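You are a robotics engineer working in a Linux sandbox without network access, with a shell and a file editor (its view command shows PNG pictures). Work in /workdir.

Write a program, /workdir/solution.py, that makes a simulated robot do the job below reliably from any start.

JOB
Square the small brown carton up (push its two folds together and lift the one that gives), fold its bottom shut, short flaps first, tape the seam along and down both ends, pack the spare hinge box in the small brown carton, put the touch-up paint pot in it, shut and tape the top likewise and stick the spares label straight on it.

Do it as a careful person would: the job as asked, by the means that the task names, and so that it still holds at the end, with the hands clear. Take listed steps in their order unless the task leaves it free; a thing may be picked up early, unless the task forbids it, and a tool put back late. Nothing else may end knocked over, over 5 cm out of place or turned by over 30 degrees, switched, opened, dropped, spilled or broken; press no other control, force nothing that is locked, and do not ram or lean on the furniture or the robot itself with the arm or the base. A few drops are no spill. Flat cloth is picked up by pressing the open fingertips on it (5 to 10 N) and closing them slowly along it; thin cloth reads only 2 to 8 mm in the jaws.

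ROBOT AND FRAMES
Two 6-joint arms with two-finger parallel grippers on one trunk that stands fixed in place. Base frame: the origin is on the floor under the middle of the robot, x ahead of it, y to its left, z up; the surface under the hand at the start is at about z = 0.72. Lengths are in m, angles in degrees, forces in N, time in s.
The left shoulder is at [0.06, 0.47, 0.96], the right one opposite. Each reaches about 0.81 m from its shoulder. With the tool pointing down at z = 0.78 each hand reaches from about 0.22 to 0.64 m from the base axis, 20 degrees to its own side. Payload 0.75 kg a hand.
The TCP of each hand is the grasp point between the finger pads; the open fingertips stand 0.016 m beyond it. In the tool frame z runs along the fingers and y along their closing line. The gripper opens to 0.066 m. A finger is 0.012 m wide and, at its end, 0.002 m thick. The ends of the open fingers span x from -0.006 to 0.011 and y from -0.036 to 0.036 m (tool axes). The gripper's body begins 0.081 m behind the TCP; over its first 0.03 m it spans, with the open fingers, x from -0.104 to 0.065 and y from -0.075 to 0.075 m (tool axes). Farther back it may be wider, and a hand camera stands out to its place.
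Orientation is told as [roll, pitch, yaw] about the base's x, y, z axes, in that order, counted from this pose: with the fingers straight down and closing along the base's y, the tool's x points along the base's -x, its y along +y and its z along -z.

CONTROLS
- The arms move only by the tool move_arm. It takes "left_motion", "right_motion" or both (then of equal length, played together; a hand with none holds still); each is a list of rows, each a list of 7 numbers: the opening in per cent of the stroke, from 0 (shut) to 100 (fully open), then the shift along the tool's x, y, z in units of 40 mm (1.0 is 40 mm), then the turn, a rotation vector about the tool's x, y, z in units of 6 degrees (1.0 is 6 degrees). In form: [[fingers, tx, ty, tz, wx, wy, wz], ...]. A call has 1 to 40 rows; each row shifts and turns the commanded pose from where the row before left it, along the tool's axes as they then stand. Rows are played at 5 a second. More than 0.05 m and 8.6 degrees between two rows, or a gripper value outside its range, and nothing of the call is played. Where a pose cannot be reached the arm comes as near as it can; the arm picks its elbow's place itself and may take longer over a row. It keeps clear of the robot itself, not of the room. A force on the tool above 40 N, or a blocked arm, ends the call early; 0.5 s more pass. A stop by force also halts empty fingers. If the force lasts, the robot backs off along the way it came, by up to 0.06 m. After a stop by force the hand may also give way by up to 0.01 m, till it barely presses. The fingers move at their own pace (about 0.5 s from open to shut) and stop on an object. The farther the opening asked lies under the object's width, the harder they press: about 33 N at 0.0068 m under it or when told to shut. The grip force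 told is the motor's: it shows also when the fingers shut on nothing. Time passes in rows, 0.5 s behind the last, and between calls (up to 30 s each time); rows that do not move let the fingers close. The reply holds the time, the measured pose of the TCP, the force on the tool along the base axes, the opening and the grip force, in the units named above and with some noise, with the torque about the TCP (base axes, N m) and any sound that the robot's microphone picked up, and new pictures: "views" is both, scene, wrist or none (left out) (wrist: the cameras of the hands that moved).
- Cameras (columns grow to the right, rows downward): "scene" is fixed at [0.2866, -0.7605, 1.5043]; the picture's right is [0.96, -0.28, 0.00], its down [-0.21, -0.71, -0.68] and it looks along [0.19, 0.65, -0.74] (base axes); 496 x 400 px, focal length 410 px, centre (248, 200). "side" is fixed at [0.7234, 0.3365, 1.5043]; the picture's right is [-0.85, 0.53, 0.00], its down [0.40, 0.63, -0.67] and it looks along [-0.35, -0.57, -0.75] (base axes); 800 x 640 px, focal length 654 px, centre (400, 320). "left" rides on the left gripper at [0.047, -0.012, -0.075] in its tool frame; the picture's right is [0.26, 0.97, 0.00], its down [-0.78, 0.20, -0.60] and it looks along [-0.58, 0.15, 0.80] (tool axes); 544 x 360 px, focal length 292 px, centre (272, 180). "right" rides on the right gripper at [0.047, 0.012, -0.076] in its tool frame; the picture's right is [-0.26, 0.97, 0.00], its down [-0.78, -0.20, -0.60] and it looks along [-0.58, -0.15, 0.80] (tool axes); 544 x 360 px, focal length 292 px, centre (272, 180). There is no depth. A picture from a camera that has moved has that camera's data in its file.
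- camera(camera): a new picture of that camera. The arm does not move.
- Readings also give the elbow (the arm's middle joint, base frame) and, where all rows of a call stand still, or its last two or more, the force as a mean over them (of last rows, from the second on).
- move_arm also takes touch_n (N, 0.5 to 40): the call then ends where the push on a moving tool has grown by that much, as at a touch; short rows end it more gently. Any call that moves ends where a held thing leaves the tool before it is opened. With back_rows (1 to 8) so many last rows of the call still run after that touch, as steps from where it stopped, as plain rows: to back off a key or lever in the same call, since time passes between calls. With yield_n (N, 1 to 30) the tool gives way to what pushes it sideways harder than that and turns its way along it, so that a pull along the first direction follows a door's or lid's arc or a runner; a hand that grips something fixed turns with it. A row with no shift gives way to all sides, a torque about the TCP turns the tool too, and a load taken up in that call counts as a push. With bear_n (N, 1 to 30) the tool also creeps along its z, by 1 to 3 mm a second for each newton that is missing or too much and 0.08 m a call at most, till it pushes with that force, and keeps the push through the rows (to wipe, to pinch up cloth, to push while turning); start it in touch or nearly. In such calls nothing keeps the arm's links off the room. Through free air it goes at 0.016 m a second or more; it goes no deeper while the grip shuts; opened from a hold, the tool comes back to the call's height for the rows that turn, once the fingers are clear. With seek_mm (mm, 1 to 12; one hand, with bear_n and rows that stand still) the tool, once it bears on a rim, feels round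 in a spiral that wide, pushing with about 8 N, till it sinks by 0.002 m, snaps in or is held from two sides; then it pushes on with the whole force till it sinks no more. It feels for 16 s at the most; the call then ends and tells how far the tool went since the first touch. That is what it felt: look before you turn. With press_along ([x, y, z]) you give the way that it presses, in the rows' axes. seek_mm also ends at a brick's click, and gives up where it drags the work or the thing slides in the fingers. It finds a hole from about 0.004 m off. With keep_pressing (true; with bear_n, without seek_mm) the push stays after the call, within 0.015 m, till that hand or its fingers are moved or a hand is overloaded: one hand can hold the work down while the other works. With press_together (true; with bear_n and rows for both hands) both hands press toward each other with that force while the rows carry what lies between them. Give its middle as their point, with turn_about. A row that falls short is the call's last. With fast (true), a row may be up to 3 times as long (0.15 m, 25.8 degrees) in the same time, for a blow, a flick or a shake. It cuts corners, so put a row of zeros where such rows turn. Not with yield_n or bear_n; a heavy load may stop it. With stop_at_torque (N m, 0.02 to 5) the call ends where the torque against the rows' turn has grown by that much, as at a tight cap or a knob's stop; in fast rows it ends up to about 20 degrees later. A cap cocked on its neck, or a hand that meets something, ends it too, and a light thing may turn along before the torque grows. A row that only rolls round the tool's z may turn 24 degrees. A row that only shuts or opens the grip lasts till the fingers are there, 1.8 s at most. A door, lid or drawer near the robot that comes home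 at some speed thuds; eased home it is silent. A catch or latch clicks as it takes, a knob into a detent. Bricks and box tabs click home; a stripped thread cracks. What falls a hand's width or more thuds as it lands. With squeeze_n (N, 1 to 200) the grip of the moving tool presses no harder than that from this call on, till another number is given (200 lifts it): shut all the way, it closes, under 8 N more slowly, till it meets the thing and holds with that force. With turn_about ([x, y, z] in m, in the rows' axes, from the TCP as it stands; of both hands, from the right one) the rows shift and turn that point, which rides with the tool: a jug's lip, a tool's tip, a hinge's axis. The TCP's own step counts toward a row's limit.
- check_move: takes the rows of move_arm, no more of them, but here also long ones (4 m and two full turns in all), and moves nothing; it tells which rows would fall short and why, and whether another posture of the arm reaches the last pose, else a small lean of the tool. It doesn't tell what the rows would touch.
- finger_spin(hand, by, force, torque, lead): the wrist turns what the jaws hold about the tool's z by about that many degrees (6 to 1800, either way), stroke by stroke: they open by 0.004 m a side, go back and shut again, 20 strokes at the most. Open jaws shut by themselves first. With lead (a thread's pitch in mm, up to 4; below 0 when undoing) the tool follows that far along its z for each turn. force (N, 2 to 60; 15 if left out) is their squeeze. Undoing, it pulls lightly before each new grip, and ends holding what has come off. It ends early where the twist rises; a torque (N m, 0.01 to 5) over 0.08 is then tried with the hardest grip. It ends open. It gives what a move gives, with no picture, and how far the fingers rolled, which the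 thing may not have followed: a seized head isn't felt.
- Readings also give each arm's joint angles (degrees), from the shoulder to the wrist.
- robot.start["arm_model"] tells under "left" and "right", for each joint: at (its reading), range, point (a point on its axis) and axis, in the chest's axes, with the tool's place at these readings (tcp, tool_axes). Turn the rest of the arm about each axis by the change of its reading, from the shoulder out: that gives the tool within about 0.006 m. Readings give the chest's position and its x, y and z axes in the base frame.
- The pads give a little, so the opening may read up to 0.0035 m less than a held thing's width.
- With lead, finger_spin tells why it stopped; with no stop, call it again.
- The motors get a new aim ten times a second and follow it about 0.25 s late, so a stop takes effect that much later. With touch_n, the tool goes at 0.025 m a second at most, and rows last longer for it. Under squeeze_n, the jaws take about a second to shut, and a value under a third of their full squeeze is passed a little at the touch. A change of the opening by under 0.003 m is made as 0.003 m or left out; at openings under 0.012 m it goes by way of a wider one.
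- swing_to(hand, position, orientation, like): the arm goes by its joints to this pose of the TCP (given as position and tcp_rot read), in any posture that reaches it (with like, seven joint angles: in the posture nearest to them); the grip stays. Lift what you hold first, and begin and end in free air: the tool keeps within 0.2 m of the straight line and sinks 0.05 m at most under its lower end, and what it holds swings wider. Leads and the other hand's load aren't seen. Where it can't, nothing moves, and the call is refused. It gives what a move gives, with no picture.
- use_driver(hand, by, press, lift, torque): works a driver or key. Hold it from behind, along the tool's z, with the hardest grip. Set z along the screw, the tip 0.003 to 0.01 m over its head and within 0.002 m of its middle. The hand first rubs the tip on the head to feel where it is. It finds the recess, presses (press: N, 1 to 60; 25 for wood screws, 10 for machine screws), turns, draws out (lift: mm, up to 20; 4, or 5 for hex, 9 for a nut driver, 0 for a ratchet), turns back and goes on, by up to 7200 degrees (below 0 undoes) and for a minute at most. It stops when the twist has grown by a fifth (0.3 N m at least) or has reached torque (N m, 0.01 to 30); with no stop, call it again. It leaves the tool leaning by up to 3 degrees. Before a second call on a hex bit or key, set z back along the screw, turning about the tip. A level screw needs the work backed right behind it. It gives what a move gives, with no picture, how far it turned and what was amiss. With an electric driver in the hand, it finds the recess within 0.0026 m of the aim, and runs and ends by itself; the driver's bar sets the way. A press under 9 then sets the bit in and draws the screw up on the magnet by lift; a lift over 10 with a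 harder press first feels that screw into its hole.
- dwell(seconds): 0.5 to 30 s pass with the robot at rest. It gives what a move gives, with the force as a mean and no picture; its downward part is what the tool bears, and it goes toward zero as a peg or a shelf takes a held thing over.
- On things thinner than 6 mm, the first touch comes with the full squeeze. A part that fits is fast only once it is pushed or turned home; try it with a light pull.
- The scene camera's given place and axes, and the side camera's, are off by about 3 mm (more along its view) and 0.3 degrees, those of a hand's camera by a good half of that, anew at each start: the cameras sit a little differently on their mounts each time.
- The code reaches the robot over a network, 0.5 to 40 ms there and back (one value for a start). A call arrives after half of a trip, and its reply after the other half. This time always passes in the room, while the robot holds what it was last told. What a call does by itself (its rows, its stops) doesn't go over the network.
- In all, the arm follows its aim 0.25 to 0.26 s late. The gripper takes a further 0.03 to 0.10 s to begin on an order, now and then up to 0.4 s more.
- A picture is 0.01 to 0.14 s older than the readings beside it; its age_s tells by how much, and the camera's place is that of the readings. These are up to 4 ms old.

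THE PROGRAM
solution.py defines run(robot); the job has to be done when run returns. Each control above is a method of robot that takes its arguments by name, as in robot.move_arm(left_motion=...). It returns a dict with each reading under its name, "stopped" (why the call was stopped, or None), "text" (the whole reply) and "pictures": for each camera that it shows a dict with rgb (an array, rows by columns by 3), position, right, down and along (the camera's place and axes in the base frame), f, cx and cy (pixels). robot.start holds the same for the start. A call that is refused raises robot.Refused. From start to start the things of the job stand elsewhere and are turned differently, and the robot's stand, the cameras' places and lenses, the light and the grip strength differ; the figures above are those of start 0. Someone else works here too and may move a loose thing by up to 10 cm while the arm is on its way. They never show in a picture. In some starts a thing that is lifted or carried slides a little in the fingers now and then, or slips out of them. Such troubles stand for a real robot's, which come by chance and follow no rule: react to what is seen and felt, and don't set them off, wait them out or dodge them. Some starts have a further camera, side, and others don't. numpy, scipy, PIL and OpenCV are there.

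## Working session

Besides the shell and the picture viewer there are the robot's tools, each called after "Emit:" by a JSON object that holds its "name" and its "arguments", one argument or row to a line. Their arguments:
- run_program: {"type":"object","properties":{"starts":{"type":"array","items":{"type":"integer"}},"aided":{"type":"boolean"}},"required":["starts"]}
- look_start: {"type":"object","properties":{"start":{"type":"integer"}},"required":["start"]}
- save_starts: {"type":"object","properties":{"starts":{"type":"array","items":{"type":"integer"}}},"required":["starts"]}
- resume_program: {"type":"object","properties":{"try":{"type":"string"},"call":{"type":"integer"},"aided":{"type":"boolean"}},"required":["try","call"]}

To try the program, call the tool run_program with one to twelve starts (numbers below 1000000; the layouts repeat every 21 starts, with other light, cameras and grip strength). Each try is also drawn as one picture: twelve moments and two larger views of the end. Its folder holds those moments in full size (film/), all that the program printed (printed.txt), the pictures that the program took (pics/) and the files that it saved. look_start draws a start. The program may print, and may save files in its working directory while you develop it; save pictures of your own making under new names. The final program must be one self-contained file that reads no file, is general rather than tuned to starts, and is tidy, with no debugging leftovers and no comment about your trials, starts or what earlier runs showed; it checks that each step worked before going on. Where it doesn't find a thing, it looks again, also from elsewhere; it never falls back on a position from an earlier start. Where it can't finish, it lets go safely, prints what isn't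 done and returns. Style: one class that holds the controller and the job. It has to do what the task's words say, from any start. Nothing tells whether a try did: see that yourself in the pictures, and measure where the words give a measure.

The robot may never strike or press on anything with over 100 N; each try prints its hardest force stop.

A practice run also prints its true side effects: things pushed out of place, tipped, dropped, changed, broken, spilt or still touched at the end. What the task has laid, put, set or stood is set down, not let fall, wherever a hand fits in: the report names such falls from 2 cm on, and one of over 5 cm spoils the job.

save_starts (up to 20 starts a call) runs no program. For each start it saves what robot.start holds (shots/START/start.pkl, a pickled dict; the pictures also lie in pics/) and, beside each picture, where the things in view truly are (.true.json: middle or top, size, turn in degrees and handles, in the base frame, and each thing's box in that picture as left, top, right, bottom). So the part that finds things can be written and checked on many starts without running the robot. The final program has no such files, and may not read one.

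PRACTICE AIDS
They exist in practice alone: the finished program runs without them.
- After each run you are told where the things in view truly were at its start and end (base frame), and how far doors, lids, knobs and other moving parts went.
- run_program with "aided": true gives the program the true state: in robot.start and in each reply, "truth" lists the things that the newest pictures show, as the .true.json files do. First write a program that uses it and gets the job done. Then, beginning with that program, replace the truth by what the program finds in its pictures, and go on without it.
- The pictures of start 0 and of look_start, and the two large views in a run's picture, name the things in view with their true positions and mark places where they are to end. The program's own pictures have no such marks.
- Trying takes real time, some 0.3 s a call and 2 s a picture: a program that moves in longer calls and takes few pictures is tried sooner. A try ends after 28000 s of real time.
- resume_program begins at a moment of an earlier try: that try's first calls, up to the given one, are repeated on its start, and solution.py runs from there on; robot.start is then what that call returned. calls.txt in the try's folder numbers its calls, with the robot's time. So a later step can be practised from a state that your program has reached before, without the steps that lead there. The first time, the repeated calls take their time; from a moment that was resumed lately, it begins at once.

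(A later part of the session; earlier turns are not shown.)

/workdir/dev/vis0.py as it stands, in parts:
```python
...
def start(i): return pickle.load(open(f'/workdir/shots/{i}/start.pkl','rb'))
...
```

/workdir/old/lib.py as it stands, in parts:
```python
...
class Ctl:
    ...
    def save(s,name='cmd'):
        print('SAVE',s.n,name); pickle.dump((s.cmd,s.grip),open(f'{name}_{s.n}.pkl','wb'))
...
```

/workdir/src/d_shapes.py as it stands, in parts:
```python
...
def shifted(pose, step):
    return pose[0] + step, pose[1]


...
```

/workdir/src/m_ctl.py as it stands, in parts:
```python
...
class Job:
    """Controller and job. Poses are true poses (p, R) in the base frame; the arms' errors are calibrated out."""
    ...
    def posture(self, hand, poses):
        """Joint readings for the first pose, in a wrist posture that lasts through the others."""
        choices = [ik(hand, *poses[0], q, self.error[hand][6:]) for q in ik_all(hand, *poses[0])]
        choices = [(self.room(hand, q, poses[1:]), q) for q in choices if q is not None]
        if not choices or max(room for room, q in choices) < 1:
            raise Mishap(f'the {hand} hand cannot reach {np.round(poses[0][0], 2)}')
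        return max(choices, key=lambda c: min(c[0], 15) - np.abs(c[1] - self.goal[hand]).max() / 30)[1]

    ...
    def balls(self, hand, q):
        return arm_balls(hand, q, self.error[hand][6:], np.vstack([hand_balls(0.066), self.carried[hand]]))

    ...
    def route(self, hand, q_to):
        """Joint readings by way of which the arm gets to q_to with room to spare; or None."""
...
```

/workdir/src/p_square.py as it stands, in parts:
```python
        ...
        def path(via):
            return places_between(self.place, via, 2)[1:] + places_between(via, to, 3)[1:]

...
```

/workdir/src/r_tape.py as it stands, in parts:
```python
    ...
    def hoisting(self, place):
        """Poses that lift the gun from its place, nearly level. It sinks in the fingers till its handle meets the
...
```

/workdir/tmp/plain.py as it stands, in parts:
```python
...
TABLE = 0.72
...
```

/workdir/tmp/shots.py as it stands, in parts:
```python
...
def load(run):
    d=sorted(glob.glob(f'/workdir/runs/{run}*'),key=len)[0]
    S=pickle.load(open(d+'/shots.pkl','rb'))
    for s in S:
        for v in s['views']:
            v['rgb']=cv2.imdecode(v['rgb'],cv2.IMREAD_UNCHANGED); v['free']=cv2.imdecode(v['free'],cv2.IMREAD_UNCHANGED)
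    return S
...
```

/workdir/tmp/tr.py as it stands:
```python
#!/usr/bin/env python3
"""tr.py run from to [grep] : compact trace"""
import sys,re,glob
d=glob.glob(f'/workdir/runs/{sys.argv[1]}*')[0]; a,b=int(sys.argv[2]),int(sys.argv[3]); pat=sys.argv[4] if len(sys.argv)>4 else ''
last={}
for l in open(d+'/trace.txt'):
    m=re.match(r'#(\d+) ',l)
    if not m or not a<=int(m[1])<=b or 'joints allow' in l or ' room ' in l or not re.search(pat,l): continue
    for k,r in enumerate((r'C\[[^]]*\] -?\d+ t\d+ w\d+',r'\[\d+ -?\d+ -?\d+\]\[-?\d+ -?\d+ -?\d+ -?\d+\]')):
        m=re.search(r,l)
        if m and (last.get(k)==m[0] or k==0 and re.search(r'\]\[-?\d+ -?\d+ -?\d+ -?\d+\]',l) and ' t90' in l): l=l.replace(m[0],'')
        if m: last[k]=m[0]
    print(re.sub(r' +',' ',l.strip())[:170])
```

```bash
cd /workdir; tmp/tr.py 094_start1015 296 308; echo; tmp/tr.py 094_start1016 318 332; echo;  tmp/tr.py 094_start1022 304 317; echo; tmp/tr.py 094_start1018 486 512;  tmp/tr.py 094_start1018 568 606
```

```text
#296 see turn_over:2049 [348 -104 -4] 87 off [4 2 0] q [24 24] 0:0/37 1:4/12 2:2/24 3:0/27 err [0 0 -1] 88 [0 0 1 0]
#296 STEP pack box t=589
#297 find:1285 R[-2 1 -1][1 1 3] [348 -104 -4][0 0 1 0]
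#300 find:1285 R[0 -1 0][-7 3 -1]
#301 thing pack:2112 find:1286 box 3 33 11 12 err[-3 -1 -1] t0
#302 grasp:2069 R[-1 -1 -2][0 -1 3]
#303 still box 0.3 [-3 -1 -1]
#304 grasp:2072 R[0 0 0][3 1 2]
#305 grasp:2076 R[-3 0 -3][-2 0 1]
#305 RECOVER ['pack:2114', 'put_in:2136', 'grasp:2078']
#306 stay:1016 L[0 0 0][1 -2 1]
#307 back_off:2247 L[0 0 0][1 -2 1]
#308 stay:1016 R[0 0 0][-4 -2 1]

#320 see pack:2122 [362 -84 -4] 88 off [0 0 -1] q [28 28] 0:0/33 1:5/7 2:3/29 3:1/28 err [5 5 0] 88 [0 0 1 0]
#320 STEP pack pot t=623
#321 find:1285 R[-2 0 0][-11 0 -2] [358 -88 -4][0 0 1 0]
#324 find:1285 R[-1 1 -4][16 -1 1]
#325 thing pack:2112 find:1286 pot 3 35 5 err[8 6 0] t0
#326 grasp:2069 R[-1 -2 -3][9 -1 -3]
#327 still pot 0.41 [8 6 0]
#328 grasp:2072 R[-1 0 -1][-6 -1 3]
#329 grasp:2076 R[0 1 -1][-7 -1 2]
#329 RECOVER ['pack:2114', 'put_in:2136', 'grasp:2078']
#330 stay:1016 L[1 1 0][2 -2 1]
#331 back_off:2247 L[1 1 0][1 -2 1]
#332 stay:1016 R[0 0 0][-3 0 0]

#304 find:1285 R[3 0 1][-8 3 -1] [344 -84 4][1 0 1 0]
#305 thing pack:2112 find:1286 box 3 36 12 14 err[4 1 0] t0
#306 grasp:2069 R[-1 0 0][8 -1 -3]
#308 grasp:2069 R[-1 0 1][5 0 -4]
#309 still box 0.28 [4 1 0]
#310 grasp:2072 R[0 -1 -1][-5 0 3]
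#311 grasp:2075 R[2 1 -1][1 -1 -2]
#312 grasp:2075 R[0 0 2][5 -1 -6]
#313 grasp:2075 R[-1 0 1][-2 0 2]
#314 grasp:2076 R[-2 -1 -1][-2 1 2]
#314 RECOVER ['pack:2114', 'put_in:2136', 'grasp:2078']
#315 stay:1016 L[0 0 0][0 -2 2]
#316 back_off:2247 L[0 0 0][1 0 0]
#317 stay:1016 R[-1 0 -1][-1 0 -1]

#486 tape_near_end:1979 R[1 1 -5][0 3 -9] [391 -92 -35][90 95 90 93] roller[-195 12 66] GAM51 m[-181 8 76] F0.0 Z0.7/-0 B65
#487 tape_near_end:1981 L[0 0 -5][2 0 -6] [390 -91 -34][90 95 90 93] roller[-195 13 67] GAM51 m[-182 9 77] F0.0 Z0.6/-0 B65
#488 put_back:1863 R[4 -1 6][0 -1 -1] roller[341 -132 116] GAM52 m[339 -129 119] F-0.0 Z0.4/-0 B30
#489 STOP put_back:1863 stopped in row 5 (right hand): the held thing left the tool; the commanded pose is now the
#489 TEXT put_back:1863 heard: thud
#489 put_back:1863 R[39 48 44][1 0 0] roller[438 -239 -62] GAM25 m[396 -194 99] F-50.9 Z7.9/-0 B-0
#489 RECOVER ['shut_and_tape:2017', 'put_back:1863', 'travel:1112', 'take_route:1099', 'play:2366', 'play:987', 'take_stop:824']
#490 stay:1016 L[1 -1 0][6 -4 -3]
#491 stay:1016 R[2 0 2][-1 1 -4]
#492 recover:2260 L[0 1 7][7 -9 3]
#494 recover:2260 R[2 -1 5][1 -1 -4]
#498 see recover:2260 [388 -93 -34] 88 off [0 0 0] q [22 22] 0:66/10 2:76/12 err [-3 -2 0] 88 [90 95 90 93]
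#498 tape -0.08 0.85
#499 check_tape:1993 L[-1 3 6][-1 2 -2]
#500 check_tape:1993 R[1 0 5][4 4 1]
#504 check_tape:1993 L[0 -1 0][1 -2 2]
#505 check_tape:1993 R[1 2 0][-13 -2 -3]
#507 see check_tape:1993 [386 -92 -34] 87 off [-2 2 0] q [20 20] 0:76/5 2:76/7 err [-4 -1 0] 88 [90 95 90 93]
#507 tape 0.02 0.97
#507 tape -0.02 0.91
#507 tape 0.05 0.98
#507 tape -0.05 0.9
#507 tape 0.08 0.95
#507 tape -0.08 0.85
#507 tape 0.11 0.91
#507 tape -0.11 0.77
#507 tape 0.1365 0.87
#507 tape -0.1365 0.7
#507 tape 0.1585 0.81
#507 tape -0.1585 0.67
#507 STEP stick_label t=946
#508 find:1285 L[2 1 2][-11 5 -1]
#511 find:1285 L[0 0 -5][16 -6 0]
#512 thing take_label:2158 find:1286 feeder 3 23 err[-1 -2 -1] t0
#568 see stick_label:2233 [384 -95 -34] 87 off [-4 -2 0] q [22 22] err [-5 -2 0] 88 [90 95 90 93]
#568 label 1.1 0.36 [388 -93 -34][90 95 90 93] label[0 43 0] inhand[-176 93 232] y-123.0 t0
#568 STEP tidy_gun t=1047
#569 find:1285 R[0 0 0][-9 3 -2] label[0 43 0] inhand[-176 93 232] y-123.0 t0
#572 find:1285 R[-1 0 0][-12 6 -3] label[0 43 0] inhand[-176 93 232] y-123.0 t0
#573 thing tidy_gun:1874 find:1286 gun 3 30 err[-4 -1 1] t2
#574 find:1285 R[0 0 0][11 -3 0] label[0 43 0] inhand[-176 93 232] y-123.0 t0
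#577 find:1285 R[0 0 0][-13 6 -2] label[0 43 0] inhand[-176 93 232] y-123.0 t0
#578 thing grasp_gun:1811 find:1286 gun 3 30 err[-4 -1 1] t2
#579 grasp_gun:1814 R[1 3 -2][2 0 2] label[0 43 0] inhand[-176 92 232] y-123.0 t0
#581 grasp_gun:1814 R[-1 0 -3][0 1 2] label[0 43 0] inhand[-176 93 231] y-123.0 t0
#582 still gun 0.25 [-4 -1 1]
#583 grasp_gun:1819 R[1 -1 0][-5 4 7] label[0 43 0] inhand[-176 93 231] y-123.0 t0
#584 grasp_gun:1822 R[3 -1 0][-3 3 6] label[0 43 0] inhand[-176 93 231] y-123.0 t0
#586 grasp_gun:1826 R[1 -2 1][2 -2 -11] roller[437 -255 52] GAM52 m[433 -240 93] F0.3 Z0.2/-0 B24 label[0 43 0] inhand[-176 93 231] y-123.0 t0
#590 gun in hand [-74 -25 -12] 56.4 true [-84 -28 -9] 51.6 roller err [-9 5 -12]
#591 put_back:1863 R[2 -1 5][1 -2 -1] roller[465 -353 108] GAM51 m[464 -338 113] F2.2 Z3.2/-0 B32 label[0 43 0] inhand[-176 93 231] y-123.0 t0
#592 put_back:1863 R[1 -2 5][-2 -1 -2] roller[442 -342 84] GAM51 m[446 -329 92] F0.5 Z-0.1/-0 B44 label[0 43 0] inhand[-176 93 231] y-123.0 t0
#594 put_back:1863 R[5 -1 4][-7 2 -6] roller[348 -284 -10] GAM52 m[348 -294 -6] F-0.4 Z1.2/-0 B43 label[0 43 0] inhand[-176 93 230] y-123.0 t0
#595 put_back:1863 R[2 -2 4][-6 4 -4] roller[436 -297 51] GAM52 m[430 -305 49] F0.2 Z2.1/-0 B24 label[0 43 0] inhand[-176 93 230] y-123.0 t0
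#596 put_back:1864 R[5 0 6][2 -1 3] roller[452 -313 -75] GAM45 m[442 -321 -105] F-0.7 Z1.4/-0 B5 label[0 43 0] inhand[-176 93 230] y-123.0 t0
#597 put_back:1867 R[4 1 5][-8 5 20] label[0 43 0] inhand[-176 93 230] y-123.0 t0
#598 put_back:1868 R[2 2 -1][-2 2 5] label[0 43 0] inhand[-176 93 230] y-123.0 t0
#599 put_back:1869 R[0 1 0][6 -2 -5] label[0 43 0] inhand[-176 93 230] y-123.0 t0
#600 stay:1016 L[0 0 1][-5 6 -5] label[0 43 0] inhand[-177 93 229] y-123.0 t0
#601 back_off:2247 L[0 0 1][-5 5 -4] label[0 43 0] inhand[-177 93 230] y-123.0 t0
#602 stay:1016 R[0 0 0][0 1 0] label[0 43 0] inhand[-177 93 230] y-123.0 t0
#603 back_off:2247 R[0 1 0][-2 1 1] label[0 43 0] inhand[-177 93 230] y-123.0 t0
#604 withdraw:1143 L[-1 -2 0][6 -2 5] label[0 43 0] inhand[-294 -266 385] y-123.0 t0
#605 withdraw:1143 R[-3 -2 2][1 -2 -4] label[0 43 0] inhand[-295 -267 383] y-123.0 t0
```

View /workdir/runs/094_start1018/film.png

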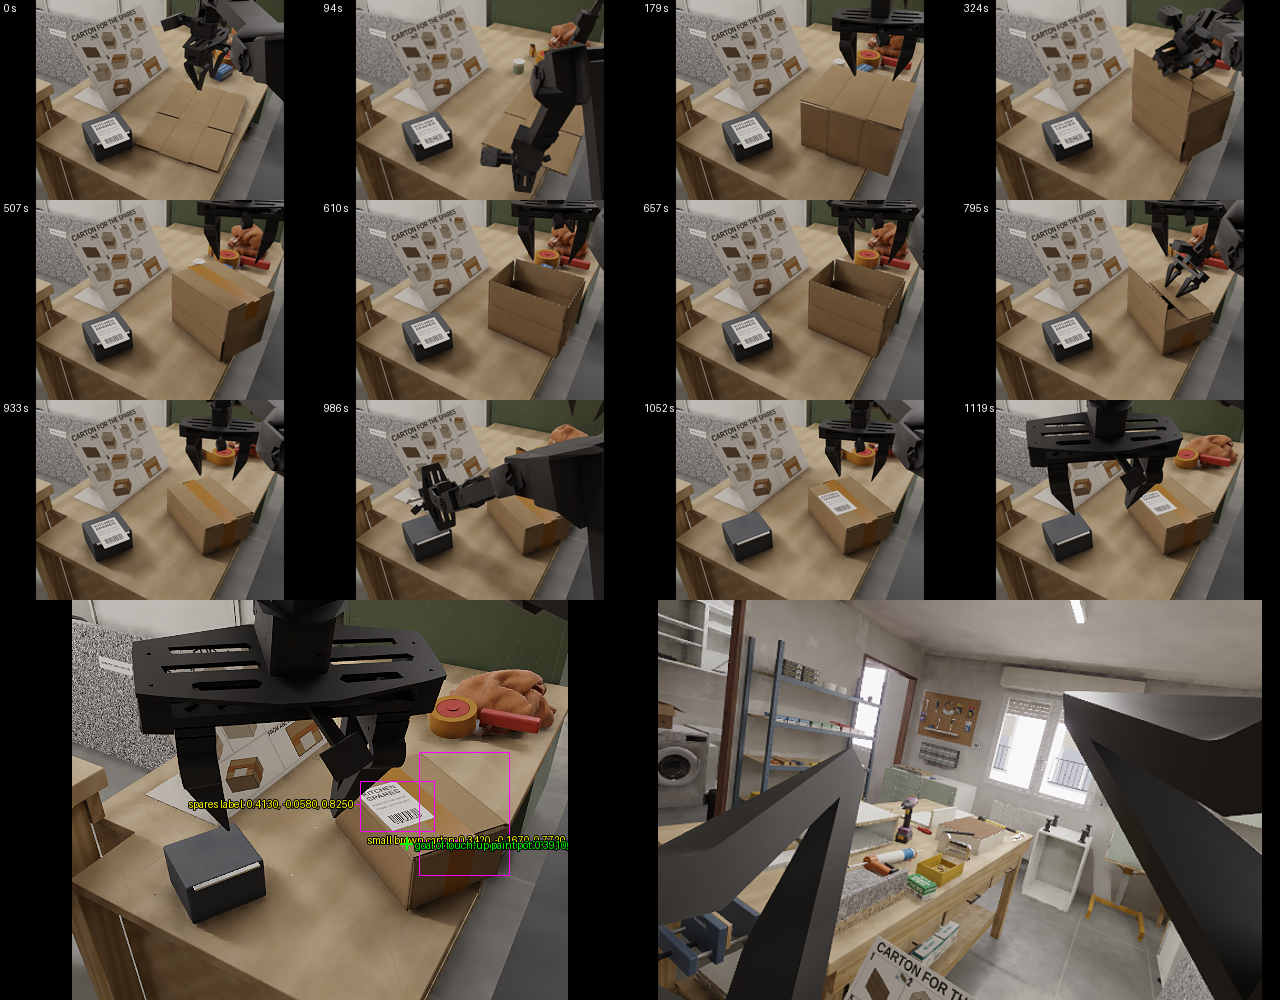

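```bash
cd /workdir && cat src/r_tape.py
```

```text
    # ----- tape

    def hoisting(self, place):
        """Poses that lift the gun from its place, nearly level. It sinks in the fingers till its handle meets the
        gripper's body. It rolls and veers so that the wrist stays bent, and comes nearer where the arm is stretched."""
        out = (at(place) - SHOULDER['right'])[:2]
        nearer = -unit(out) * np.clip(norm(out) - 0.44, 0, 0.12)

        def way(roll, veer):
            poses = []
            for height, share in ((0.012, 0), (0.05, 0.2), (0.09, 0.6), (0.14, 0.9), (0.2, 1)):
                turned = place + vec(*nearer, veer) * share
                R = rot(Z, turned[2]) @ rot(Y, 10 * share) @ rot(X, roll * share)
                poses.append((at(turned, *GUN_GRASP[0][:2], GUN_HEIGHT + GUN_GRASP[0][2] + height), R @ GUN_GRASP[1]))
            room = max([self.room('right', q, poses) for q in ik_all('right', *poses[0])[:1]], default=-99)
            return min(room, 18) - abs(veer) / 15 - abs(roll) / 8, poses

        return max((way(roll, veer) for roll in (0, 10, -10, 20, -20) for veer in (0, 15, 30, -15, -30, -45)),
                   key=lambda choice: choice[0])[1]

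    def grasp_gun(self):
        """Takes the gun by its handle and hoists it."""
        place = self.find('gun', 'right')
        lying = at(place, height=GUN_HEIGHT), rot(Z, place[2])
        grasp, hoist = compose(lying, GUN_GRASP), self.hoisting(place)
        self.travel(right=[shifted(grasp, Z * 0.07), grasp] + hoist, grip=dict(right=80), rest=2)
        if not self.still_there('gun', 'right'):
            raise Mishap('the gun has been moved')
        if not self.gun_astray and (self.gun_home is None or norm(at(place) - at(self.gun_home)) > 0.03):
            self.gun_home = place
        self.move(0.6, right=grasp)
        self.settle('right')
        self.gun_astray = True
        self.fingers(right=SHUT, squeeze_n=200)
        if not 0.016 < self.opening('right') < 0.028:
            raise Mishap('the fingers have missed the gun')
        self.hold_gun(compose(inverse(self.pose('right')), lying))
        self.move(0.6, right=hoist)
        self.see_gun_in_hand()

    def take_gun(self):
        """Takes the gun while the left hand keeps the flaps down."""
        for _ in range(3):
            try:
                return self.grasp_gun()
            except Mishap as why:
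                if self.held['right'] or isinstance(why, Unseen):
                    raise
                print(f'Taking the gun again: {why}.')
                self.stay(left=-Z * 5)
                self.move(0.2, left=[shifted(self.on_seam(), Z * 0.003), self.on_seam()], push=dict(left=-Z * 8))
                self.back_off('right')
        raise Mishap('the gun cannot be taken')

    def see_gun_in_hand(self):
        in_hand = gun_in_hand(self.look('right'), self.pose('right'), self.in_hand)
        if in_hand is None:
            raise Mishap('the gun is not to be seen in the fingers')
        self.hold_gun(in_hand)

    def hold_gun(self, in_hand):
        self.in_hand, self.held['right'] = in_hand, 'gun'
        self.load['right'] = 5.4, in_hand[0] + in_hand[1] @ vec(-0.026, -0.009, 0)
        self.point['right'] = in_hand[0] + in_hand[1] @ ROLLER
        self.carried['right'] = placed_balls(in_hand, GUN_BALLS)
        self.blocks.pop('gun', None)

    def put_back(self, hand):
        """Sets what a hand holds down where it was taken from."""
        name = self.held[hand]
        if name == 'gun':
            way = self.hoisting(self.gun_home)[::-1]
            self.way_back[name], self.things[name] = way + [shifted(way[-1], -Z * 0.012)], self.gun_home
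        way = self.way_back[name]
        self.travel(**{hand: way}, speed=0.8)
        self.move(0.5, **{hand: way[:-1]})
        self.release(hand)
        self.gun_astray &= name != 'gun'
        self.move(0.2, **{hand: way[-1]}, rest=2)
        self.fingers(**{hand: 80 if name == 'gun' else OPEN}, squeeze_n=200)
        self.shift(hand, Z * 0.07, 0.6)

    def tidy_gun(self):
        """Takes a gun that has slipped out of the fingers back to its place."""
        if self.gun_astray:
            off = self.find('gun', 'right') - self.gun_home
            if norm(off[:2]) > 0.025 or abs(wrap(off[2])) > 12:
                self.grasp_gun()
                self.put_back('right')

    def roller(self):
        """Where the gun's roller is, in the carton's axes and from the middle of its top."""
        p, R = self.pose('right')
        return rot(Z, -self.place[2]) @ (p + R @ self.point['right'] - at(self.place, height=self.rim + 0.002))

    def rolling(self, along, height, slope):
        """The tool's pose that puts the roller at a place over the seam."""
        gun = gun_at(moved(self.place, 0, self.aside), along, self.rim + 0.002 + height, slope)
        return compose(gun, inverse(self.in_hand))

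    def roll_to(self, stops, force, speed=0.3, **options):
        """Moves the roller through some stops, and steers it back over the seam. Tells whether the tape was cut."""
        self.move(speed, right=[self.rolling(*stop) for stop in stops], push=dict(right=force), **options)
        self.aside = np.clip(self.aside - 0.6 * self.roller()[1], -0.012, 0.012)
        return 'snap' in self.reply['text']

    def bear_on(self, stop, direction, wanted, force):
        """The tape takes only under a firm push, and the soft arm and grip give back some of what they are told.
        Tells the force to ask for to get the wanted one."""
        for _ in range(4):
            lack = wanted - self.pushing('right', direction)
            if lack < 0.4:
                break
            force = min(force + 1.2 * lack, 2 * wanted)
            self.roll_to([stop], direction * force, rest=3)
        return force

    def tape_far_end(self):
        """Runs the roller up the far end wall and onto the top."""
        a, r, wall = axes(self.place)[0], ROLLER_RADIUS, END + ROLLER_RADIUS
        self.aside = 0.0
        steep = next((slope for slope in (104, 101, 98)
                      if elbow_bend('right', self.rolling(wall, -0.03, slope)) > 70), 95)
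        stops = (END + 0.04, 0.03, 90), (END + 0.03, -0.04, steep), (0, r, 85), (-wall, -0.05, 35)
        self.travel(right=[self.rolling(*stop) for stop in stops], speed=0.8, rest=2)
        self.see_gun_in_hand()
        self.move(0.5, right=self.rolling(*stops[1]))
        self.settle('right')
        self.move(push=dict(left=-Z * 10), rest=1)
        self.roll_to([(wall, -0.04, steep)], a * 0)
        self.roll_to([(wall, -0.04, steep)], -a * 6, rest=3)
        force = self.bear_on((wall, -0.04, steep), -a, 6, 6)
        self.roll_to([(wall, -0.002, steep)], -a * force)
        low = np.clip(-self.roller()[2], 0, 0.015)
        if low > 0.005:
            self.roll_to([(wall, low - 0.002, steep)], -a * force)
        along = END + r * 0.3
        self.roll_to([(END + r * 0.8, r * 0.6 + low, steep - 4), (along, r + low + 0.004, steep - 8)], -a * 2.5, 0.15)
        # The tape drags on the roller, which has to be past the edge before it presses.
        for _ in range(6):
            if self.roller()[0] > END - 0.011:
                along, low = along - 0.006, low + np.clip(r + 0.003 - self.roller()[2], 0, 0.004)
                self.roll_to([(along, r + low + 0.004, steep - 10)], -a * 2.5)
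        self.roll_to([(along - 0.005, r, 88)], -Z * 9 - a * 2.5, rest=2)
        if self.roller()[2] < 0.002:
            raise Mishap('the roller has dropped off the far edge')
        self.roll_to([(END - 0.04, r, 88)], -Z * 11 - a)

    def hold_beside_seam(self):
        """The roller now keeps the flaps down: the left hand makes way and holds the carton beside the seam."""
        b = axes(self.place)[1]
        hold = fingertip(at(self.place, 0, 0.062, self.rim + 0.002), leaning(rot(Z, 30) @ b, 45), x=0.005)
        self.shift('left', Z * 0.025, 0.3, push=dict(left=b * 0))
        self.move(0.6, left=shifted(hold, Z * 0.025), grip=dict(left=SHUT))
        self.move(0.3, left=hold)
        self.move(push=dict(left=-Z * 9), rest=3)

    def tape_along(self):
        """Runs the roller along the seam up to the near edge. Only a steep gun presses hard without turning in
        the fingers."""
        a = axes(self.place)[0]
        for along in (0.04, 0, -0.04, -0.08, -0.118, -0.123, -0.129, -0.136):
            if self.roller()[0] > 0.006 - END:
                lag = self.goal['right'][0] - self.joints('right')[0]
                self.trim['right'][0] = np.clip(self.trim['right'][0] + 0.8 * lag, -3, 3)
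                self.roll_to([(along, ROLLER_RADIUS, 88)], -Z * 11 - a)

    def tape_near_end(self):
        """Runs the roller over the near edge and down the end wall, and tilts the gun till its blade cuts."""
        (a, b), r, wall = axes(self.place), ROLLER_RADIUS, -END - ROLLER_RADIUS
        self.roll_to([(0.008 - END, r, 70), (0.004 - END, r, 37)], -Z * 2 - a, 0.4)
        self.roll_to([(-END - r * 0.8, r * 0.5, 35), (wall - 0.002, -0.008, 34)], -Z * 3 - a, 0.15)
        for past in (0.012, 0.022, 0.032):
            if self.roller()[2] > -0.005 or self.roller()[0] > wall:
                self.roll_to([(wall - past, -0.008, 34)], -Z * 3 - a, 0.15)
        if self.roller()[2] > -0.003:
            raise Mishap('the roller does not get over the near edge')
        self.trim['right'][0] = 0
        for depth in (0.009, 0.02, 0.024):
            self.roll_to([(wall, -depth, 34)], a * 5.5, 0.2, rest=4)
            force = self.bear_on((wall, -depth, 34), a, 5.8, 5.5)
            self.roll_to([(wall, -0.03, 34)], a * force - Z * 2, 0.2)
            if self.roller()[2] < -0.017:
                break
            # The roller has caught on the wall's upper edge.
            self.roll_to([(wall - 0.003, -0.02, 34)], -Z * 2 - a, 0.1, rest=2)
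        self.roll_to([(wall, -0.05, 34)], a * force - Z * 2, 0.2)
        for slope in (43, 48, 53, 58, 64):
            if self.roll_to([(wall, -0.05, slope)], a * force, 0.4, rest=1):
                break
        self.roll_to([(-END - 0.04, -0.04, slope), (-END - 0.06, 0.08, 60)], a * 0, 0.45)
        hold = self.aim('left')
        self.move(0.5, left=[shifted(hold, Z * 0.03), shifted(hold, Z * 0.1 + b * 0.06)], push=dict(left=a * 0))

    def taped_at(self, along):
        """Whether the last pictures show tape on both sides of the seam: on the top or, beyond it, down an end wall."""
        (a, b), side = axes(self.place), np.sign(along)
        pose = ((at(self.place, along, 0, self.rim + 0.003), frame(Z, y=b)) if abs(along) < END
                else (at(self.place, side * END, 0, self.rim + END - abs(along)), frame(a * side, y=b)))
        panels = standing_panels(self.place, self.rim, np.full(4, 90))
        return tape_shows(self.views, pose, panels) > 0.43

    def check_tape(self):
        """Looks whether the tape shows all along the seam and on both ends. After three passes, less will do."""
        self.see_carton(*HANDS, ends=True)
        shows = [self.taped_at(side * along)
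                 for along in (0.02, 0.05, 0.08, 0.11, END + 0.013, END + 0.035) for side in (1, -1)]
        self.taped = all(shows) or self.passes > 2 and self.flaps[::2].min() > 85 and any(shows[:8])
        if self.taped:
            self.flaps, self.passes = np.full(4, 90.0), 0
            self.note_carton()
        if self.taped and not all(shows):
            self.doubts.append(f'the tape on the {"bottom" if self.rim == HIGH_RIM else "top"} does not show all along')

    def shut_and_tape(self):
        """Shuts the upper end and tapes it; again where some of the tape does not show."""
        if self.passes:
            self.check_tape()
        while not self.taped:
            if self.passes > 3:
                raise Mishap('no tape holds the flaps')
            self.shut_flaps()
            self.take_gun()
            self.passes += 1
            self.tape_far_end()
            self.hold_beside_seam()
            self.tape_along()
            self.tape_near_end()
            self.put_back('right')
            self.check_tape()

    # ----- turning over

    def turn_over(self):
        """Turns the carton, end over end, onto its taped bottom."""
        if self.rim == LOW_RIM:
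            return
        half = SHORT / 2 + 0.002

        def stop(place, height, roll):
            b = axes(place)[1]
            return at(place, height=height), b, rot(b, roll) @ -Z, 12 * cosd(roll)

        def bulk(height, roll, rim):
            return lambda place: [balls_on(standing_panels(place, rim, np.zeros(4))),
                                  self.pinched_bulk(stop(place, height, roll), half + 0.02)]

        xs, ys, headings = (-0.03, -0.015, 0), (-0.02, 0, 0.02), (0, 8, 16)
        start = self.roomiest(vec(0.355, -0.08, -4), bulk(0.128, 0, HIGH_RIM), xs, ys, headings)
        end = self.roomiest(vec(0.36, -0.085, -4), bulk(0.061, 180, LOW_RIM), xs, ys, headings)
        for _ in range(3):
            self.slide(start, 90, half, HIGH_RIM - 0.07)
            self.see_carton(*HANDS)
            if self.is_at(start, 0.015, 7, along=0.06):
                break
        high = vec(0.36, -0.08, 0)
        stops = [stop(self.place, 0.128, 0), stop(self.place, 0.145, 0)]
        stops += [stop(high, 0.2, roll) for roll in range(0, 181, 30)] + [stop(end, 0.09, 180), stop(end, 0.061, 180)]
        self.pinch_and_turn(stops, half, 10)
        self.place, self.rim, self.flaps, self.taped = end, LOW_RIM, np.zeros(4), False
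        self.see_carton(*HANDS)
```

```bash
cd /workdir && ls runs/094_start1018/pics/*right.png | tail -22 | xargs -n1 basename | tr '\n' ' '; ls runs/094_start1018/pics/*scene.png | tail -12 | xargs -n1 basename | tr '\n' ' '; python3 - <<'E'
from PIL import Image
import glob
d='runs/094_start1018/pics/'
fs=sorted(glob.glob(d+'*scene.png')); fs=[fs[1]]+fs[-8:]
W=Image.new('RGB',(1488,1200))
from PIL import ImageDraw
for k,f in enumerate(fs):
    i=Image.open(f); ImageDraw.Draw(i).text((5,5),f[-14:]); W.paste(i,(496*(k%3),400*(k//3)))
W.resize((1240,1000)).save('tmp/m.png')
E
cat src/c_body.py; sed -n 100,146p src/d_shapes.py
```

```text
477_right.png 479_right.png 483_right.png 485_right.png 488_right.png 491_right.png 494_right.png 537_right.png 542_right.png 547_right.png 566_right.png 569_right.png 572_right.png 608_right.png 611_right.png 614_right.png 616_right.png 619_right.png 623_right.png 626_right.png 628_right.png 631_right.png 475_scene.png 487_scene.png 493_scene.png 538_scene.png 543_scene.png 550_scene.png 567_scene.png 570_scene.png 609_scene.png 612_scene.png 617_scene.png 630_scene.png 

# ------------------------------------------------------------------ clearance

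def hand_balls(opening):
    """Balls (x, y, z, radius) in the tool's axes that cover the gripper."""
    balls = [(0.047, 0, -0.08, 0.028), (-0.07, 0, -0.135, 0.048), (0, 0, -0.15, 0.045), (0, 0, -0.2, 0.05),
             (0, 0, -0.095, 0.035)]
    for side in (1, -1):
        y = side * opening / 2
        balls += [(0, y + side * 0.002, 0.011, 0.006), (0, y + side * 0.007, -0.008, 0.013),
                  (0, y + side * 0.014, -0.04, 0.024), (0, side * 0.05, -0.09, 0.035)]
    return np.array(balls)


def arm_balls(hand, q, error, on_tool):
    p, R, elbow, wrist = links(hand, q, error)
    forearm = [(*(wrist + (elbow - wrist) * k), 0.048) for k in (0.25, 0.5, 0.75, 1.0)]
    return np.vstack([np.column_stack([p + on_tool[:, :3] @ R.T, on_tool[:, 3]]), forearm])


def block(centre, size, yaw=0.0):
    """An obstacle: its middle, its half sizes and its axes."""
    return np.asarray(centre, float), np.asarray(size, float) / 2, rot(Z, yaw)


def gap_to_blocks(balls, blocks):
    gap = 1.0
    for centre, half, R in blocks:
        d = np.abs((balls[:, :3] - centre) @ R) - half
        gap = min(gap, (np.linalg.norm(np.maximum(d, 0), axis=1) + np.minimum(d.max(1), 0) - balls[:, 3]).min())
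    return gap


def gap_between(a, b):
    return (np.linalg.norm(a[:, None, :3] - b[None, :, :3], axis=2) - a[:, None, 3] - b[None, :, 3]).min()


# The table, the robot's plinth, its two arm columns and the mast between them.
FIXTURES = [block((0.5, 0, TABLE - 0.5), (3, 3, 1)), block((-0.025, 0, 0.73), (0.4, 1.3, 0.2)),
            block((0.06, 0.47, 0.9), (0.11, 0.11, 0.2)), block((0.06, -0.47, 0.9), (0.11, 0.11, 0.2)),
            block((-0.21, 0, 1.2), (0.08, 0.08, 0.9))]

def balls_at(pose, opening=0.066):
    return placed_balls(pose, hand_balls(opening))


# The ways in which the contents may come to rest, and their sizes then. The fingers close on the second.
SIZES = {'box': (0.085, 0.052, 0.042), 'box on its side': (0.085, 0.042, 0.052),
         'box on its end': (0.042, 0.052, 0.085),
         'pot': (0.05, 0.051, 0.056), 'pot on its side': (0.056, 0.05, 0.052)}
# The things as blocks (middle, size) in the axes of their places.
BULK = {
    **{lie: [((0, 0, size[2] / 2), size)] for lie, size in SIZES.items()},
    'gun': [((0, 0, 0.029), (0.1, 0.108, 0.058)), ((0.079, -0.044, 0.029), (0.08, 0.055, 0.058)),
            ((-0.121, -0.027, 0.025), (0.137, 0.022, 0.05))],
    'feeder': [((0, 0.0264, 0.0375), (0.12, 0.118, 0.075)), ((0, -0.045, 0.075), (0.076, 0.026, 0.004))],
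    'leaflet': [((0, 0.0125 * k, 0.033 + 0.066 * k), (0.42, 0.193 - 0.025 * k, 0.066)) for k in range(4)],
}


# The tape gun's axes, from the middle of its roll: x away from its handle, y away from its roller, z up as it lies.
GUN_HEIGHT = 0.029
ROLLER, ROLLER_RADIUS = vec(0.105, -0.059, 0), 0.013
GUN_GRASP = vec(-0.082, -0.027, -0.006), frame([sind(38), 0, -cosd(38)], y=-Y)
HANDLE = np.array([(x, y, 0.0165) for x, y in ((-0.125, -0.037), (-0.06, -0.037), (-0.06, -0.017), (-0.125, -0.017))])
GUN_BALLS = np.array([(0, 0, 0, 0.06), (0.105, -0.059, 0, 0.03), (0.064, -0.039, 0, 0.03),
                      (-0.166, -0.027, 0, 0.025), (-0.096, -0.027, 0, 0.025)])
NOTHING = np.zeros((0, 4))


def compose(outer, inner):
    return outer[0] + outer[1] @ inner[0], outer[1] @ inner[1]


def inverse(pose):
    return -pose[1].T @ pose[0], pose[1].T


def placed_balls(pose, balls):
    return np.column_stack([pose[0] + balls[:, :3] @ pose[1].T, balls[:, 3]])


def gun_at(place, along, height, slope):
    """The gun's pose with its roller over the seam, its body rising by slope degrees from the near end."""
    a = axes(place)[0]
    x, y = a * cosd(slope) - Z * sind(slope), a * sind(slope) + Z * cosd(slope)
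    R = np.column_stack([x, y, np.cross(x, y)])
    return at(place, along, 0, height) - R @ ROLLER, R
```

View /workdir/tmp/m.png

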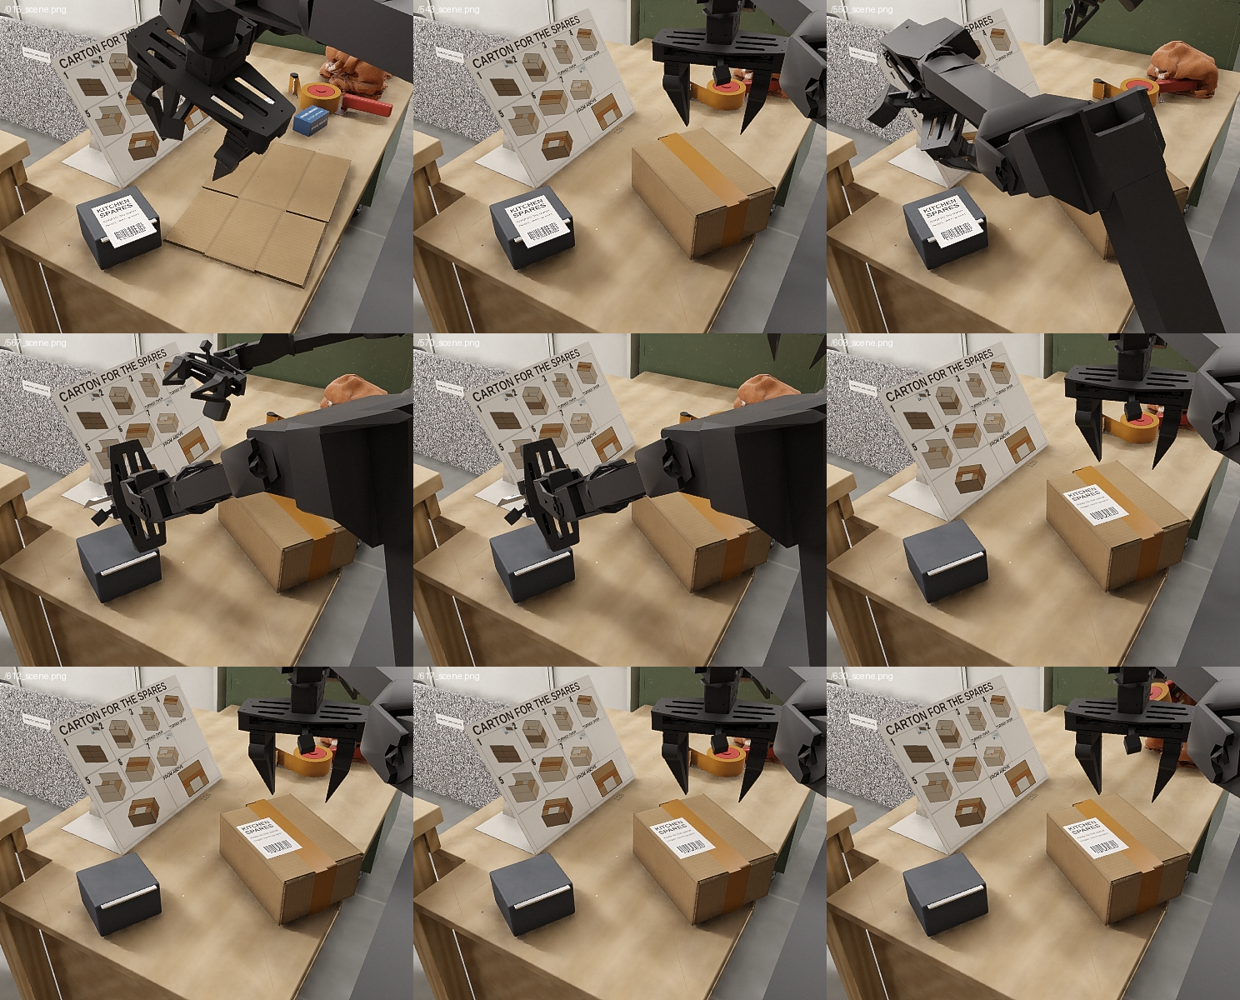

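```bash
cd /workdir && python3 - <<'E'
import pickle,glob,numpy as np,cv2,sys
sys.path.insert(0,'.')
src=''.join(open(f).read() for f in sorted(glob.glob('src/[a-e]_*.py')))
exec(src)
from PIL import Image,ImageDraw
# top-down rectification of the scene / side pictures
tiles=[]
for s in range(20):
    try: st=pickle.load(open(f'shots/{s}/start.pkl','rb'))
    except Exception as e: print(s,e); continue
    P=st['pictures']; p=P.get('side',P['scene'])
    xs=np.linspace(0.9,0.15,150); ys=np.linspace(0.4,-0.9,260)
    G=np.stack(list(np.meshgrid(xs,ys,indexing='ij'))+[np.full((150,260),0.74)],-1)-np.array(p['position'])
    z=G@np.array(p['along']); u=G@np.array(p['right'])/z*p['f']+p['cx']; v=G@np.array(p['down'])/z*p['f']+p['cy']
    im=cv2.remap(np.array(p['rgb'],np.uint8),u.astype('f4'),v.astype('f4'),cv2.INTER_LINEAR)
    im=Image.fromarray(im); ImageDraw.Draw(im).text((2,2),str(s)); tiles.append(im)
W=Image.new('RGB',(260*5,150*4))
for k,t in enumerate(tiles): W.paste(t,(260*(k%5),150*(k//5)))
W.save('tmp/m.png')
E
```

```text
(no output)
```

View /workdir/tmp/m.png

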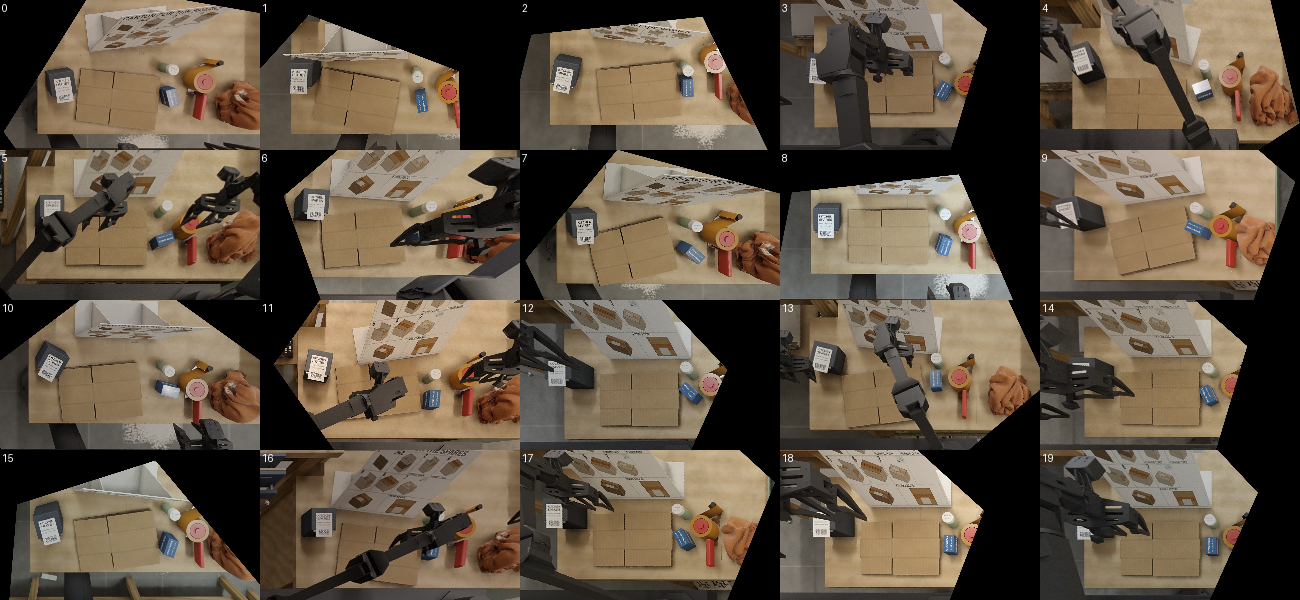

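```bash
cd /workdir && cat dry.py | head -60; python3 - <<'E'
import pickle,numpy as np
np.set_printoptions(precision=3,suppress=True,linewidth=200)
for run,name,rng in (('094_start1015','spare hinge box',range(300,324)),('094_start1016','touch-up paint pot',range(324,348)),('094_start1022','spare hinge box',range(305,332))):
    S=pickle.load(open(f'runs/{run}/states.pkl','rb')); last=None
    for n in rng:
        d=pickle.loads(S[n]); t=d['T'][name]; cur=(t['centre'],t['yaw'],t['tilt'])
        if cur!=last: print(run,n,round(d['time'],1),cur)
        last=cur
E
for r in 1015:303,307 1016:327,331 1022:310,316; do sed -n ${r#*:}p runs/094_start${r%:*}/calls.txt | tr '\n' ';'; echo; done; sed -n 306,312p runs/094_start1017/calls.txt | tr '\n' ';'; grep -n "grasp:2076" runs/094_start1017/trace.txt | cut -c1-40
```

```text
#!/usr/bin/env python3
"""dry.py [start] : run solution.py against a kinematic stand-in (no physics) to catch reach errors"""
import sys,pickle,base64,os,numpy as np,importlib.util,glob,json
from scipy.spatial.transform import Rotation
sp=importlib.util.spec_from_file_location('sol','/workdir/solution.py'); S=importlib.util.module_from_spec(sp); sp.loader.exec_module(S)
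os.chdir('/workdir/tmp')
import hashlib; H=hashlib.md5(); np.set_printoptions(threshold=10**6)
class R:
    class Refused(Exception): pass
    def __init__(s):
        i=int(sys.argv[1]) if len(sys.argv)>1 else 10
        st=pickle.load(open(f'/workdir/shots/{i}/start.pkl','rb')); s.pics=st['pictures']; s.g={}
        s.q={h:np.delete(np.array(st[h+'_joint angles']),2) for h in S.HANDS}
        T={}
        if getattr(S,'STATE',None):
            d=pickle.loads(base64.b64decode(S.STATE)); s.q={h:d['goal'][h].copy() for h in S.HANDS}; s.cmd=dict(d['command'])
        else:
            s.cmd={h:S.fk(h,s.q[h]) for h in S.HANDS}
            for f in glob.glob(f'/workdir/shots/{i}/pics/*.true.json'):
                for t in json.load(open(f))['things']: T[t['name']]=t
            if 'small brown carton' not in T:
                w=T['small brown carton left wall']; ax=-np.array(w['axis']); p=np.array(w['centre'])-.035*np.cross([0,0,1],ax)
                T['small brown carton']=dict(name='small brown carton',centre=list(p),yaw=S.heading(ax)-90,tilt=0)
            T.setdefault('red tape gun',dict(name='red tape gun',centre=[.47,-.58,.749],yaw=0))
            T.setdefault('carton leaflet',dict(name='carton leaflet',centre=[.68,-.2,.85],yaw=-90))
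        s.T=list(T.values()); s.t=0; s.start=s.reply(); s.start['pictures']=s.pics
    def reply(s):
        r=dict(stopped=None,text='time_s: 0',truth=s.T,pictures={},time_s=s.t)
        for h in S.HANDS:
            p,Rm=S.fk(h,s.q[h]); r[h+'_position']=list(p); r[h+'_tcp_rot']=list(Rotation.from_matrix(Rm@S.DOWN).as_euler('xyz',degrees=True))
            r[h+'_joint angles']=list(np.insert(s.q[h],2,0)); r[h+'_opening']=s.g.get(h,.02); r[h+'_wrist_force']=[0,0,0]; r[h+'_torque']=[0,0,0]
        return r
    def move_arm(s,**k):
        H.update(repr({a:np.round(b,4)+0 if a.endswith('motion') else b for a,b in k.items()}).encode())
        for h in S.HANDS:
            for row in k.get(h+'_motion') or []:
                p,Rm=s.cmd[h]; s.cmd[h]=p,Rm=p+Rm@np.array(row[1:4])*.04,Rm@S.rotvec(np.radians(np.array(row[4:])*6))
                c=S.ik_all(h,p,Rm)
                if c: s.q[h]=min(c,key=lambda q:np.abs(q-s.q[h]).sum())-S.joint_torques(h,s.q[h],S.Z*6,-S.Z*.14)/S.STIFFNESS
        s.t+=.5+.2*max(len(k.get(h+'_motion') or []) for h in S.HANDS)
        for h in S.HANDS:
            if k.get(h+'_motion'):
                import traceback; names=[f.name for f in traceback.extract_stack()]
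                s.g[h]=max(k[h+'_motion'][-1][0]*.00066,.0217 if 'take_gun' in names else .052 if 'pack' in names else .003)
        return s.reply()
    def swing_to(s,hand,position,orientation,like):
        s.q[hand]=np.delete(np.array(like),2); s.cmd[hand]=S.fk(hand,s.q[hand]); s.t+=2; print('swing_to',hand,s.q[hand].round()); return s.reply()
    def camera(s,camera): r=s.reply(); r['pictures']={camera:s.pics[camera]}; return r
    def dwell(s,seconds): return s.reply()
S.run(R())
print('HASH',H.hexdigest()[:8])
094_start1015 300 595.9 ([0.392, -0.448, 0.741], 49.0, 0)
094_start1015 304 604.6 ([0.328, -0.414, 0.741], 51.0, 0)
094_start1016 324 632.1 ([0.59, -0.41, 0.748], -90.0, 0)
094_start1016 328 637.6 ([0.596, -0.483, 0.748], -91.0, 0)
094_start1022 305 584.7 ([0.418, -0.447, 0.741], 26.0, 0)
094_start1022 310 597.5 ([0.454, -0.383, 0.741], 25.0, 0)
303 602.5 s camera;304 604.6 s move_arm;305 608.5 s move_arm;306 609.4 s move_arm;307 610.6 s move_arm;
327 635.5 s camera;328 637.6 s move_arm;329 641.1 s move_arm;330 642.0 s move_arm;331 643.2 s move_arm;
310 597.5 s move_arm;311 598.4 s move_arm;312 599.3 s move_arm;313 600.3 s move_arm;314 603.8 s move_arm;315 604.7 s move_arm;316 605.8 s move_arm;
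306 599.7 s move_arm;307 604.3 s move_arm;308 605.6 s move_arm;309 608.9 s move_arm;310 613.1 s move_arm;311 613.1 s camera;312 613.1 s camera;298:#300 grasp:2076 C[357 -171 772] 176 
321:#329 grasp:2076 C[357 -171 772] 176 
```

```bash
cd /workdir && cat > tmp/route18.py <<'E'
import pickle,numpy as np,glob
np.set_printoptions(precision=3,suppress=True,linewidth=200)
exec(''.join(open(f).read() for f in sorted(glob.glob('src/[a-y]_*.py'))))
S=pickle.load(open('runs/094_start1018/states.pkl','rb'))
def job(n):
    j=Job.__new__(Job); j.__dict__.update(pickle.loads(S[n])); return j
for n in range(586,599): print(n,job(n).goal['right'].round(), job(n).T['red tape gun']['centre'],job(n).T['red tape gun']['yaw'],job(n).T['red tape gun']['tilt'])
j=job(591); j.goal['right']=job(590).goal['right']; print(j.things['gun'],j.gun_home)
way=j.hoisting(j.gun_home)[::-1]; way+= [shifted(way[-1],-Z*.012)]
q=j.posture('right',way); st=j.route('right',q)
for a,b in zip(st,st[1:]):
    for k in np.linspace(0,1,4):
        q=a+(b-a)*k; B=j.balls('right',q); m=B[:,1]-B[:,3]<-.63
        lo=B[m][np.argmin((B[:,2]-B[:,3])[m])] if m.any() else None
        print(q.round(),lo, round(lo[2]-lo[3]-TABLE,3) if m.any() else '')
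E
python3 tmp/route18.py
```

```text
586 [ -38.   12.  102. -145.  -64.  -87.] [0.473, -0.595, 0.933] 39.0 23
587 [ -38.   12.  102. -145.  -64.  -87.] [0.473, -0.595, 0.933] 39.0 23
588 [ -38.   12.  102. -145.  -64.  -87.] [0.473, -0.595, 0.933] 39.0 23
589 [ -38.   12.  102. -145.  -64.  -87.] [0.473, -0.595, 0.933] 39.0 23
590 [ -38.   12.  102. -145.  -64.  -87.] [0.473, -0.595, 0.933] 39.0 23
591 [-21. -17. 132. -91. -18.  21.] [0.505, -0.584, 1.051] -43.0 88
592 [-19. -17. 132. -83. -14.  34.] [0.5, -0.588, 1.041] -44.0 101
593 [-19. -17. 132. -83. -14.  34.] [0.436, -0.699, 1.045] -81.0 91
594 [-17. -12. 131.   1.  45. 131.] [0.39, -0.529, 0.898] 24.0 47
595 [-33.  -7. 126.  33.  44. 121.] [0.442, -0.567, 0.933] 14.0 24
596 [-29.  24. 146. 151.  29.  13.] [0.444, -0.557, 0.763] 0.0 6
597 [-29.  27. 145. 153.  31.  10.] [0.442, -0.555, 0.756] 0.0 3
598 [-29.  27. 145. 153.  31.  10.] [0.441, -0.553, 0.755] 0.0 10
[ 0.469 -0.55  -1.   ] [ 0.469 -0.55  -1.   ]
[ -38.   12.  102. -145.  -64.  -87.] [ 0.483 -0.572  0.919  0.06 ] 0.139
[ -37.    2.  111. -149.  -61.  -90.] [ 0.441 -0.643  0.952  0.006] 0.226
[ -36.   -8.  120. -153.  -59.  -92.] [ 0.405 -0.625  0.965  0.006] 0.239
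[ -35.  -18.  128. -157.  -56.  -94.] [ 0.36  -0.619  1.02   0.024] 0.276
[ -35.  -18.  128. -157.  -56.  -94.] [ 0.36  -0.619  1.02   0.024] 0.276
[ -30.  -18.  130. -133.  -42.  -51.] [ 0.353 -0.616  1.062  0.035] 0.307
[ -24.  -17.  131. -108.  -28.   -8.] [ 0.593 -0.639  0.973  0.03 ] 0.223
[-19. -17. 132. -83. -14.  34.] [ 0.562 -0.617  0.911  0.03 ] 0.161
[-19. -17. 132. -83. -14.  34.] [ 0.562 -0.617  0.911  0.03 ] 0.161
[-19. -17. 132. -83.  -3.  34.] [ 0.537 -0.677  0.91   0.03 ] 0.16
[-19. -17. 132. -83.   7.  34.] [ 0.502 -0.732  0.914  0.03 ] 0.164
[-19. -17. 132. -83.  18.  34.] [ 0.459 -0.779  0.923  0.03 ] 0.173
[-19. -17. 132. -83.  18.  34.] [ 0.459 -0.779  0.923  0.03 ] 0.173
[-15. -17. 133. -63.  27.  69.] [ 0.452 -0.677  0.844  0.03 ] 0.094
[-10. -16. 134. -43.  36. 104.] [ 0.383 -0.602  0.899  0.06 ] 0.119
[ -6. -16. 135. -22.  45. 138.] None 
[ -6. -16. 135. -22.  45. 138.] None 
[-15. -13. 132.  -4.  45. 133.] [ 0.272 -0.586  1.053  0.048] 0.285
[-24. -10. 129.  14.  44. 127.] [ 0.381 -0.612  0.975  0.024] 0.231
[-33.  -7. 126.  33.  44. 121.] [ 0.409 -0.628  0.933  0.006] 0.207
```

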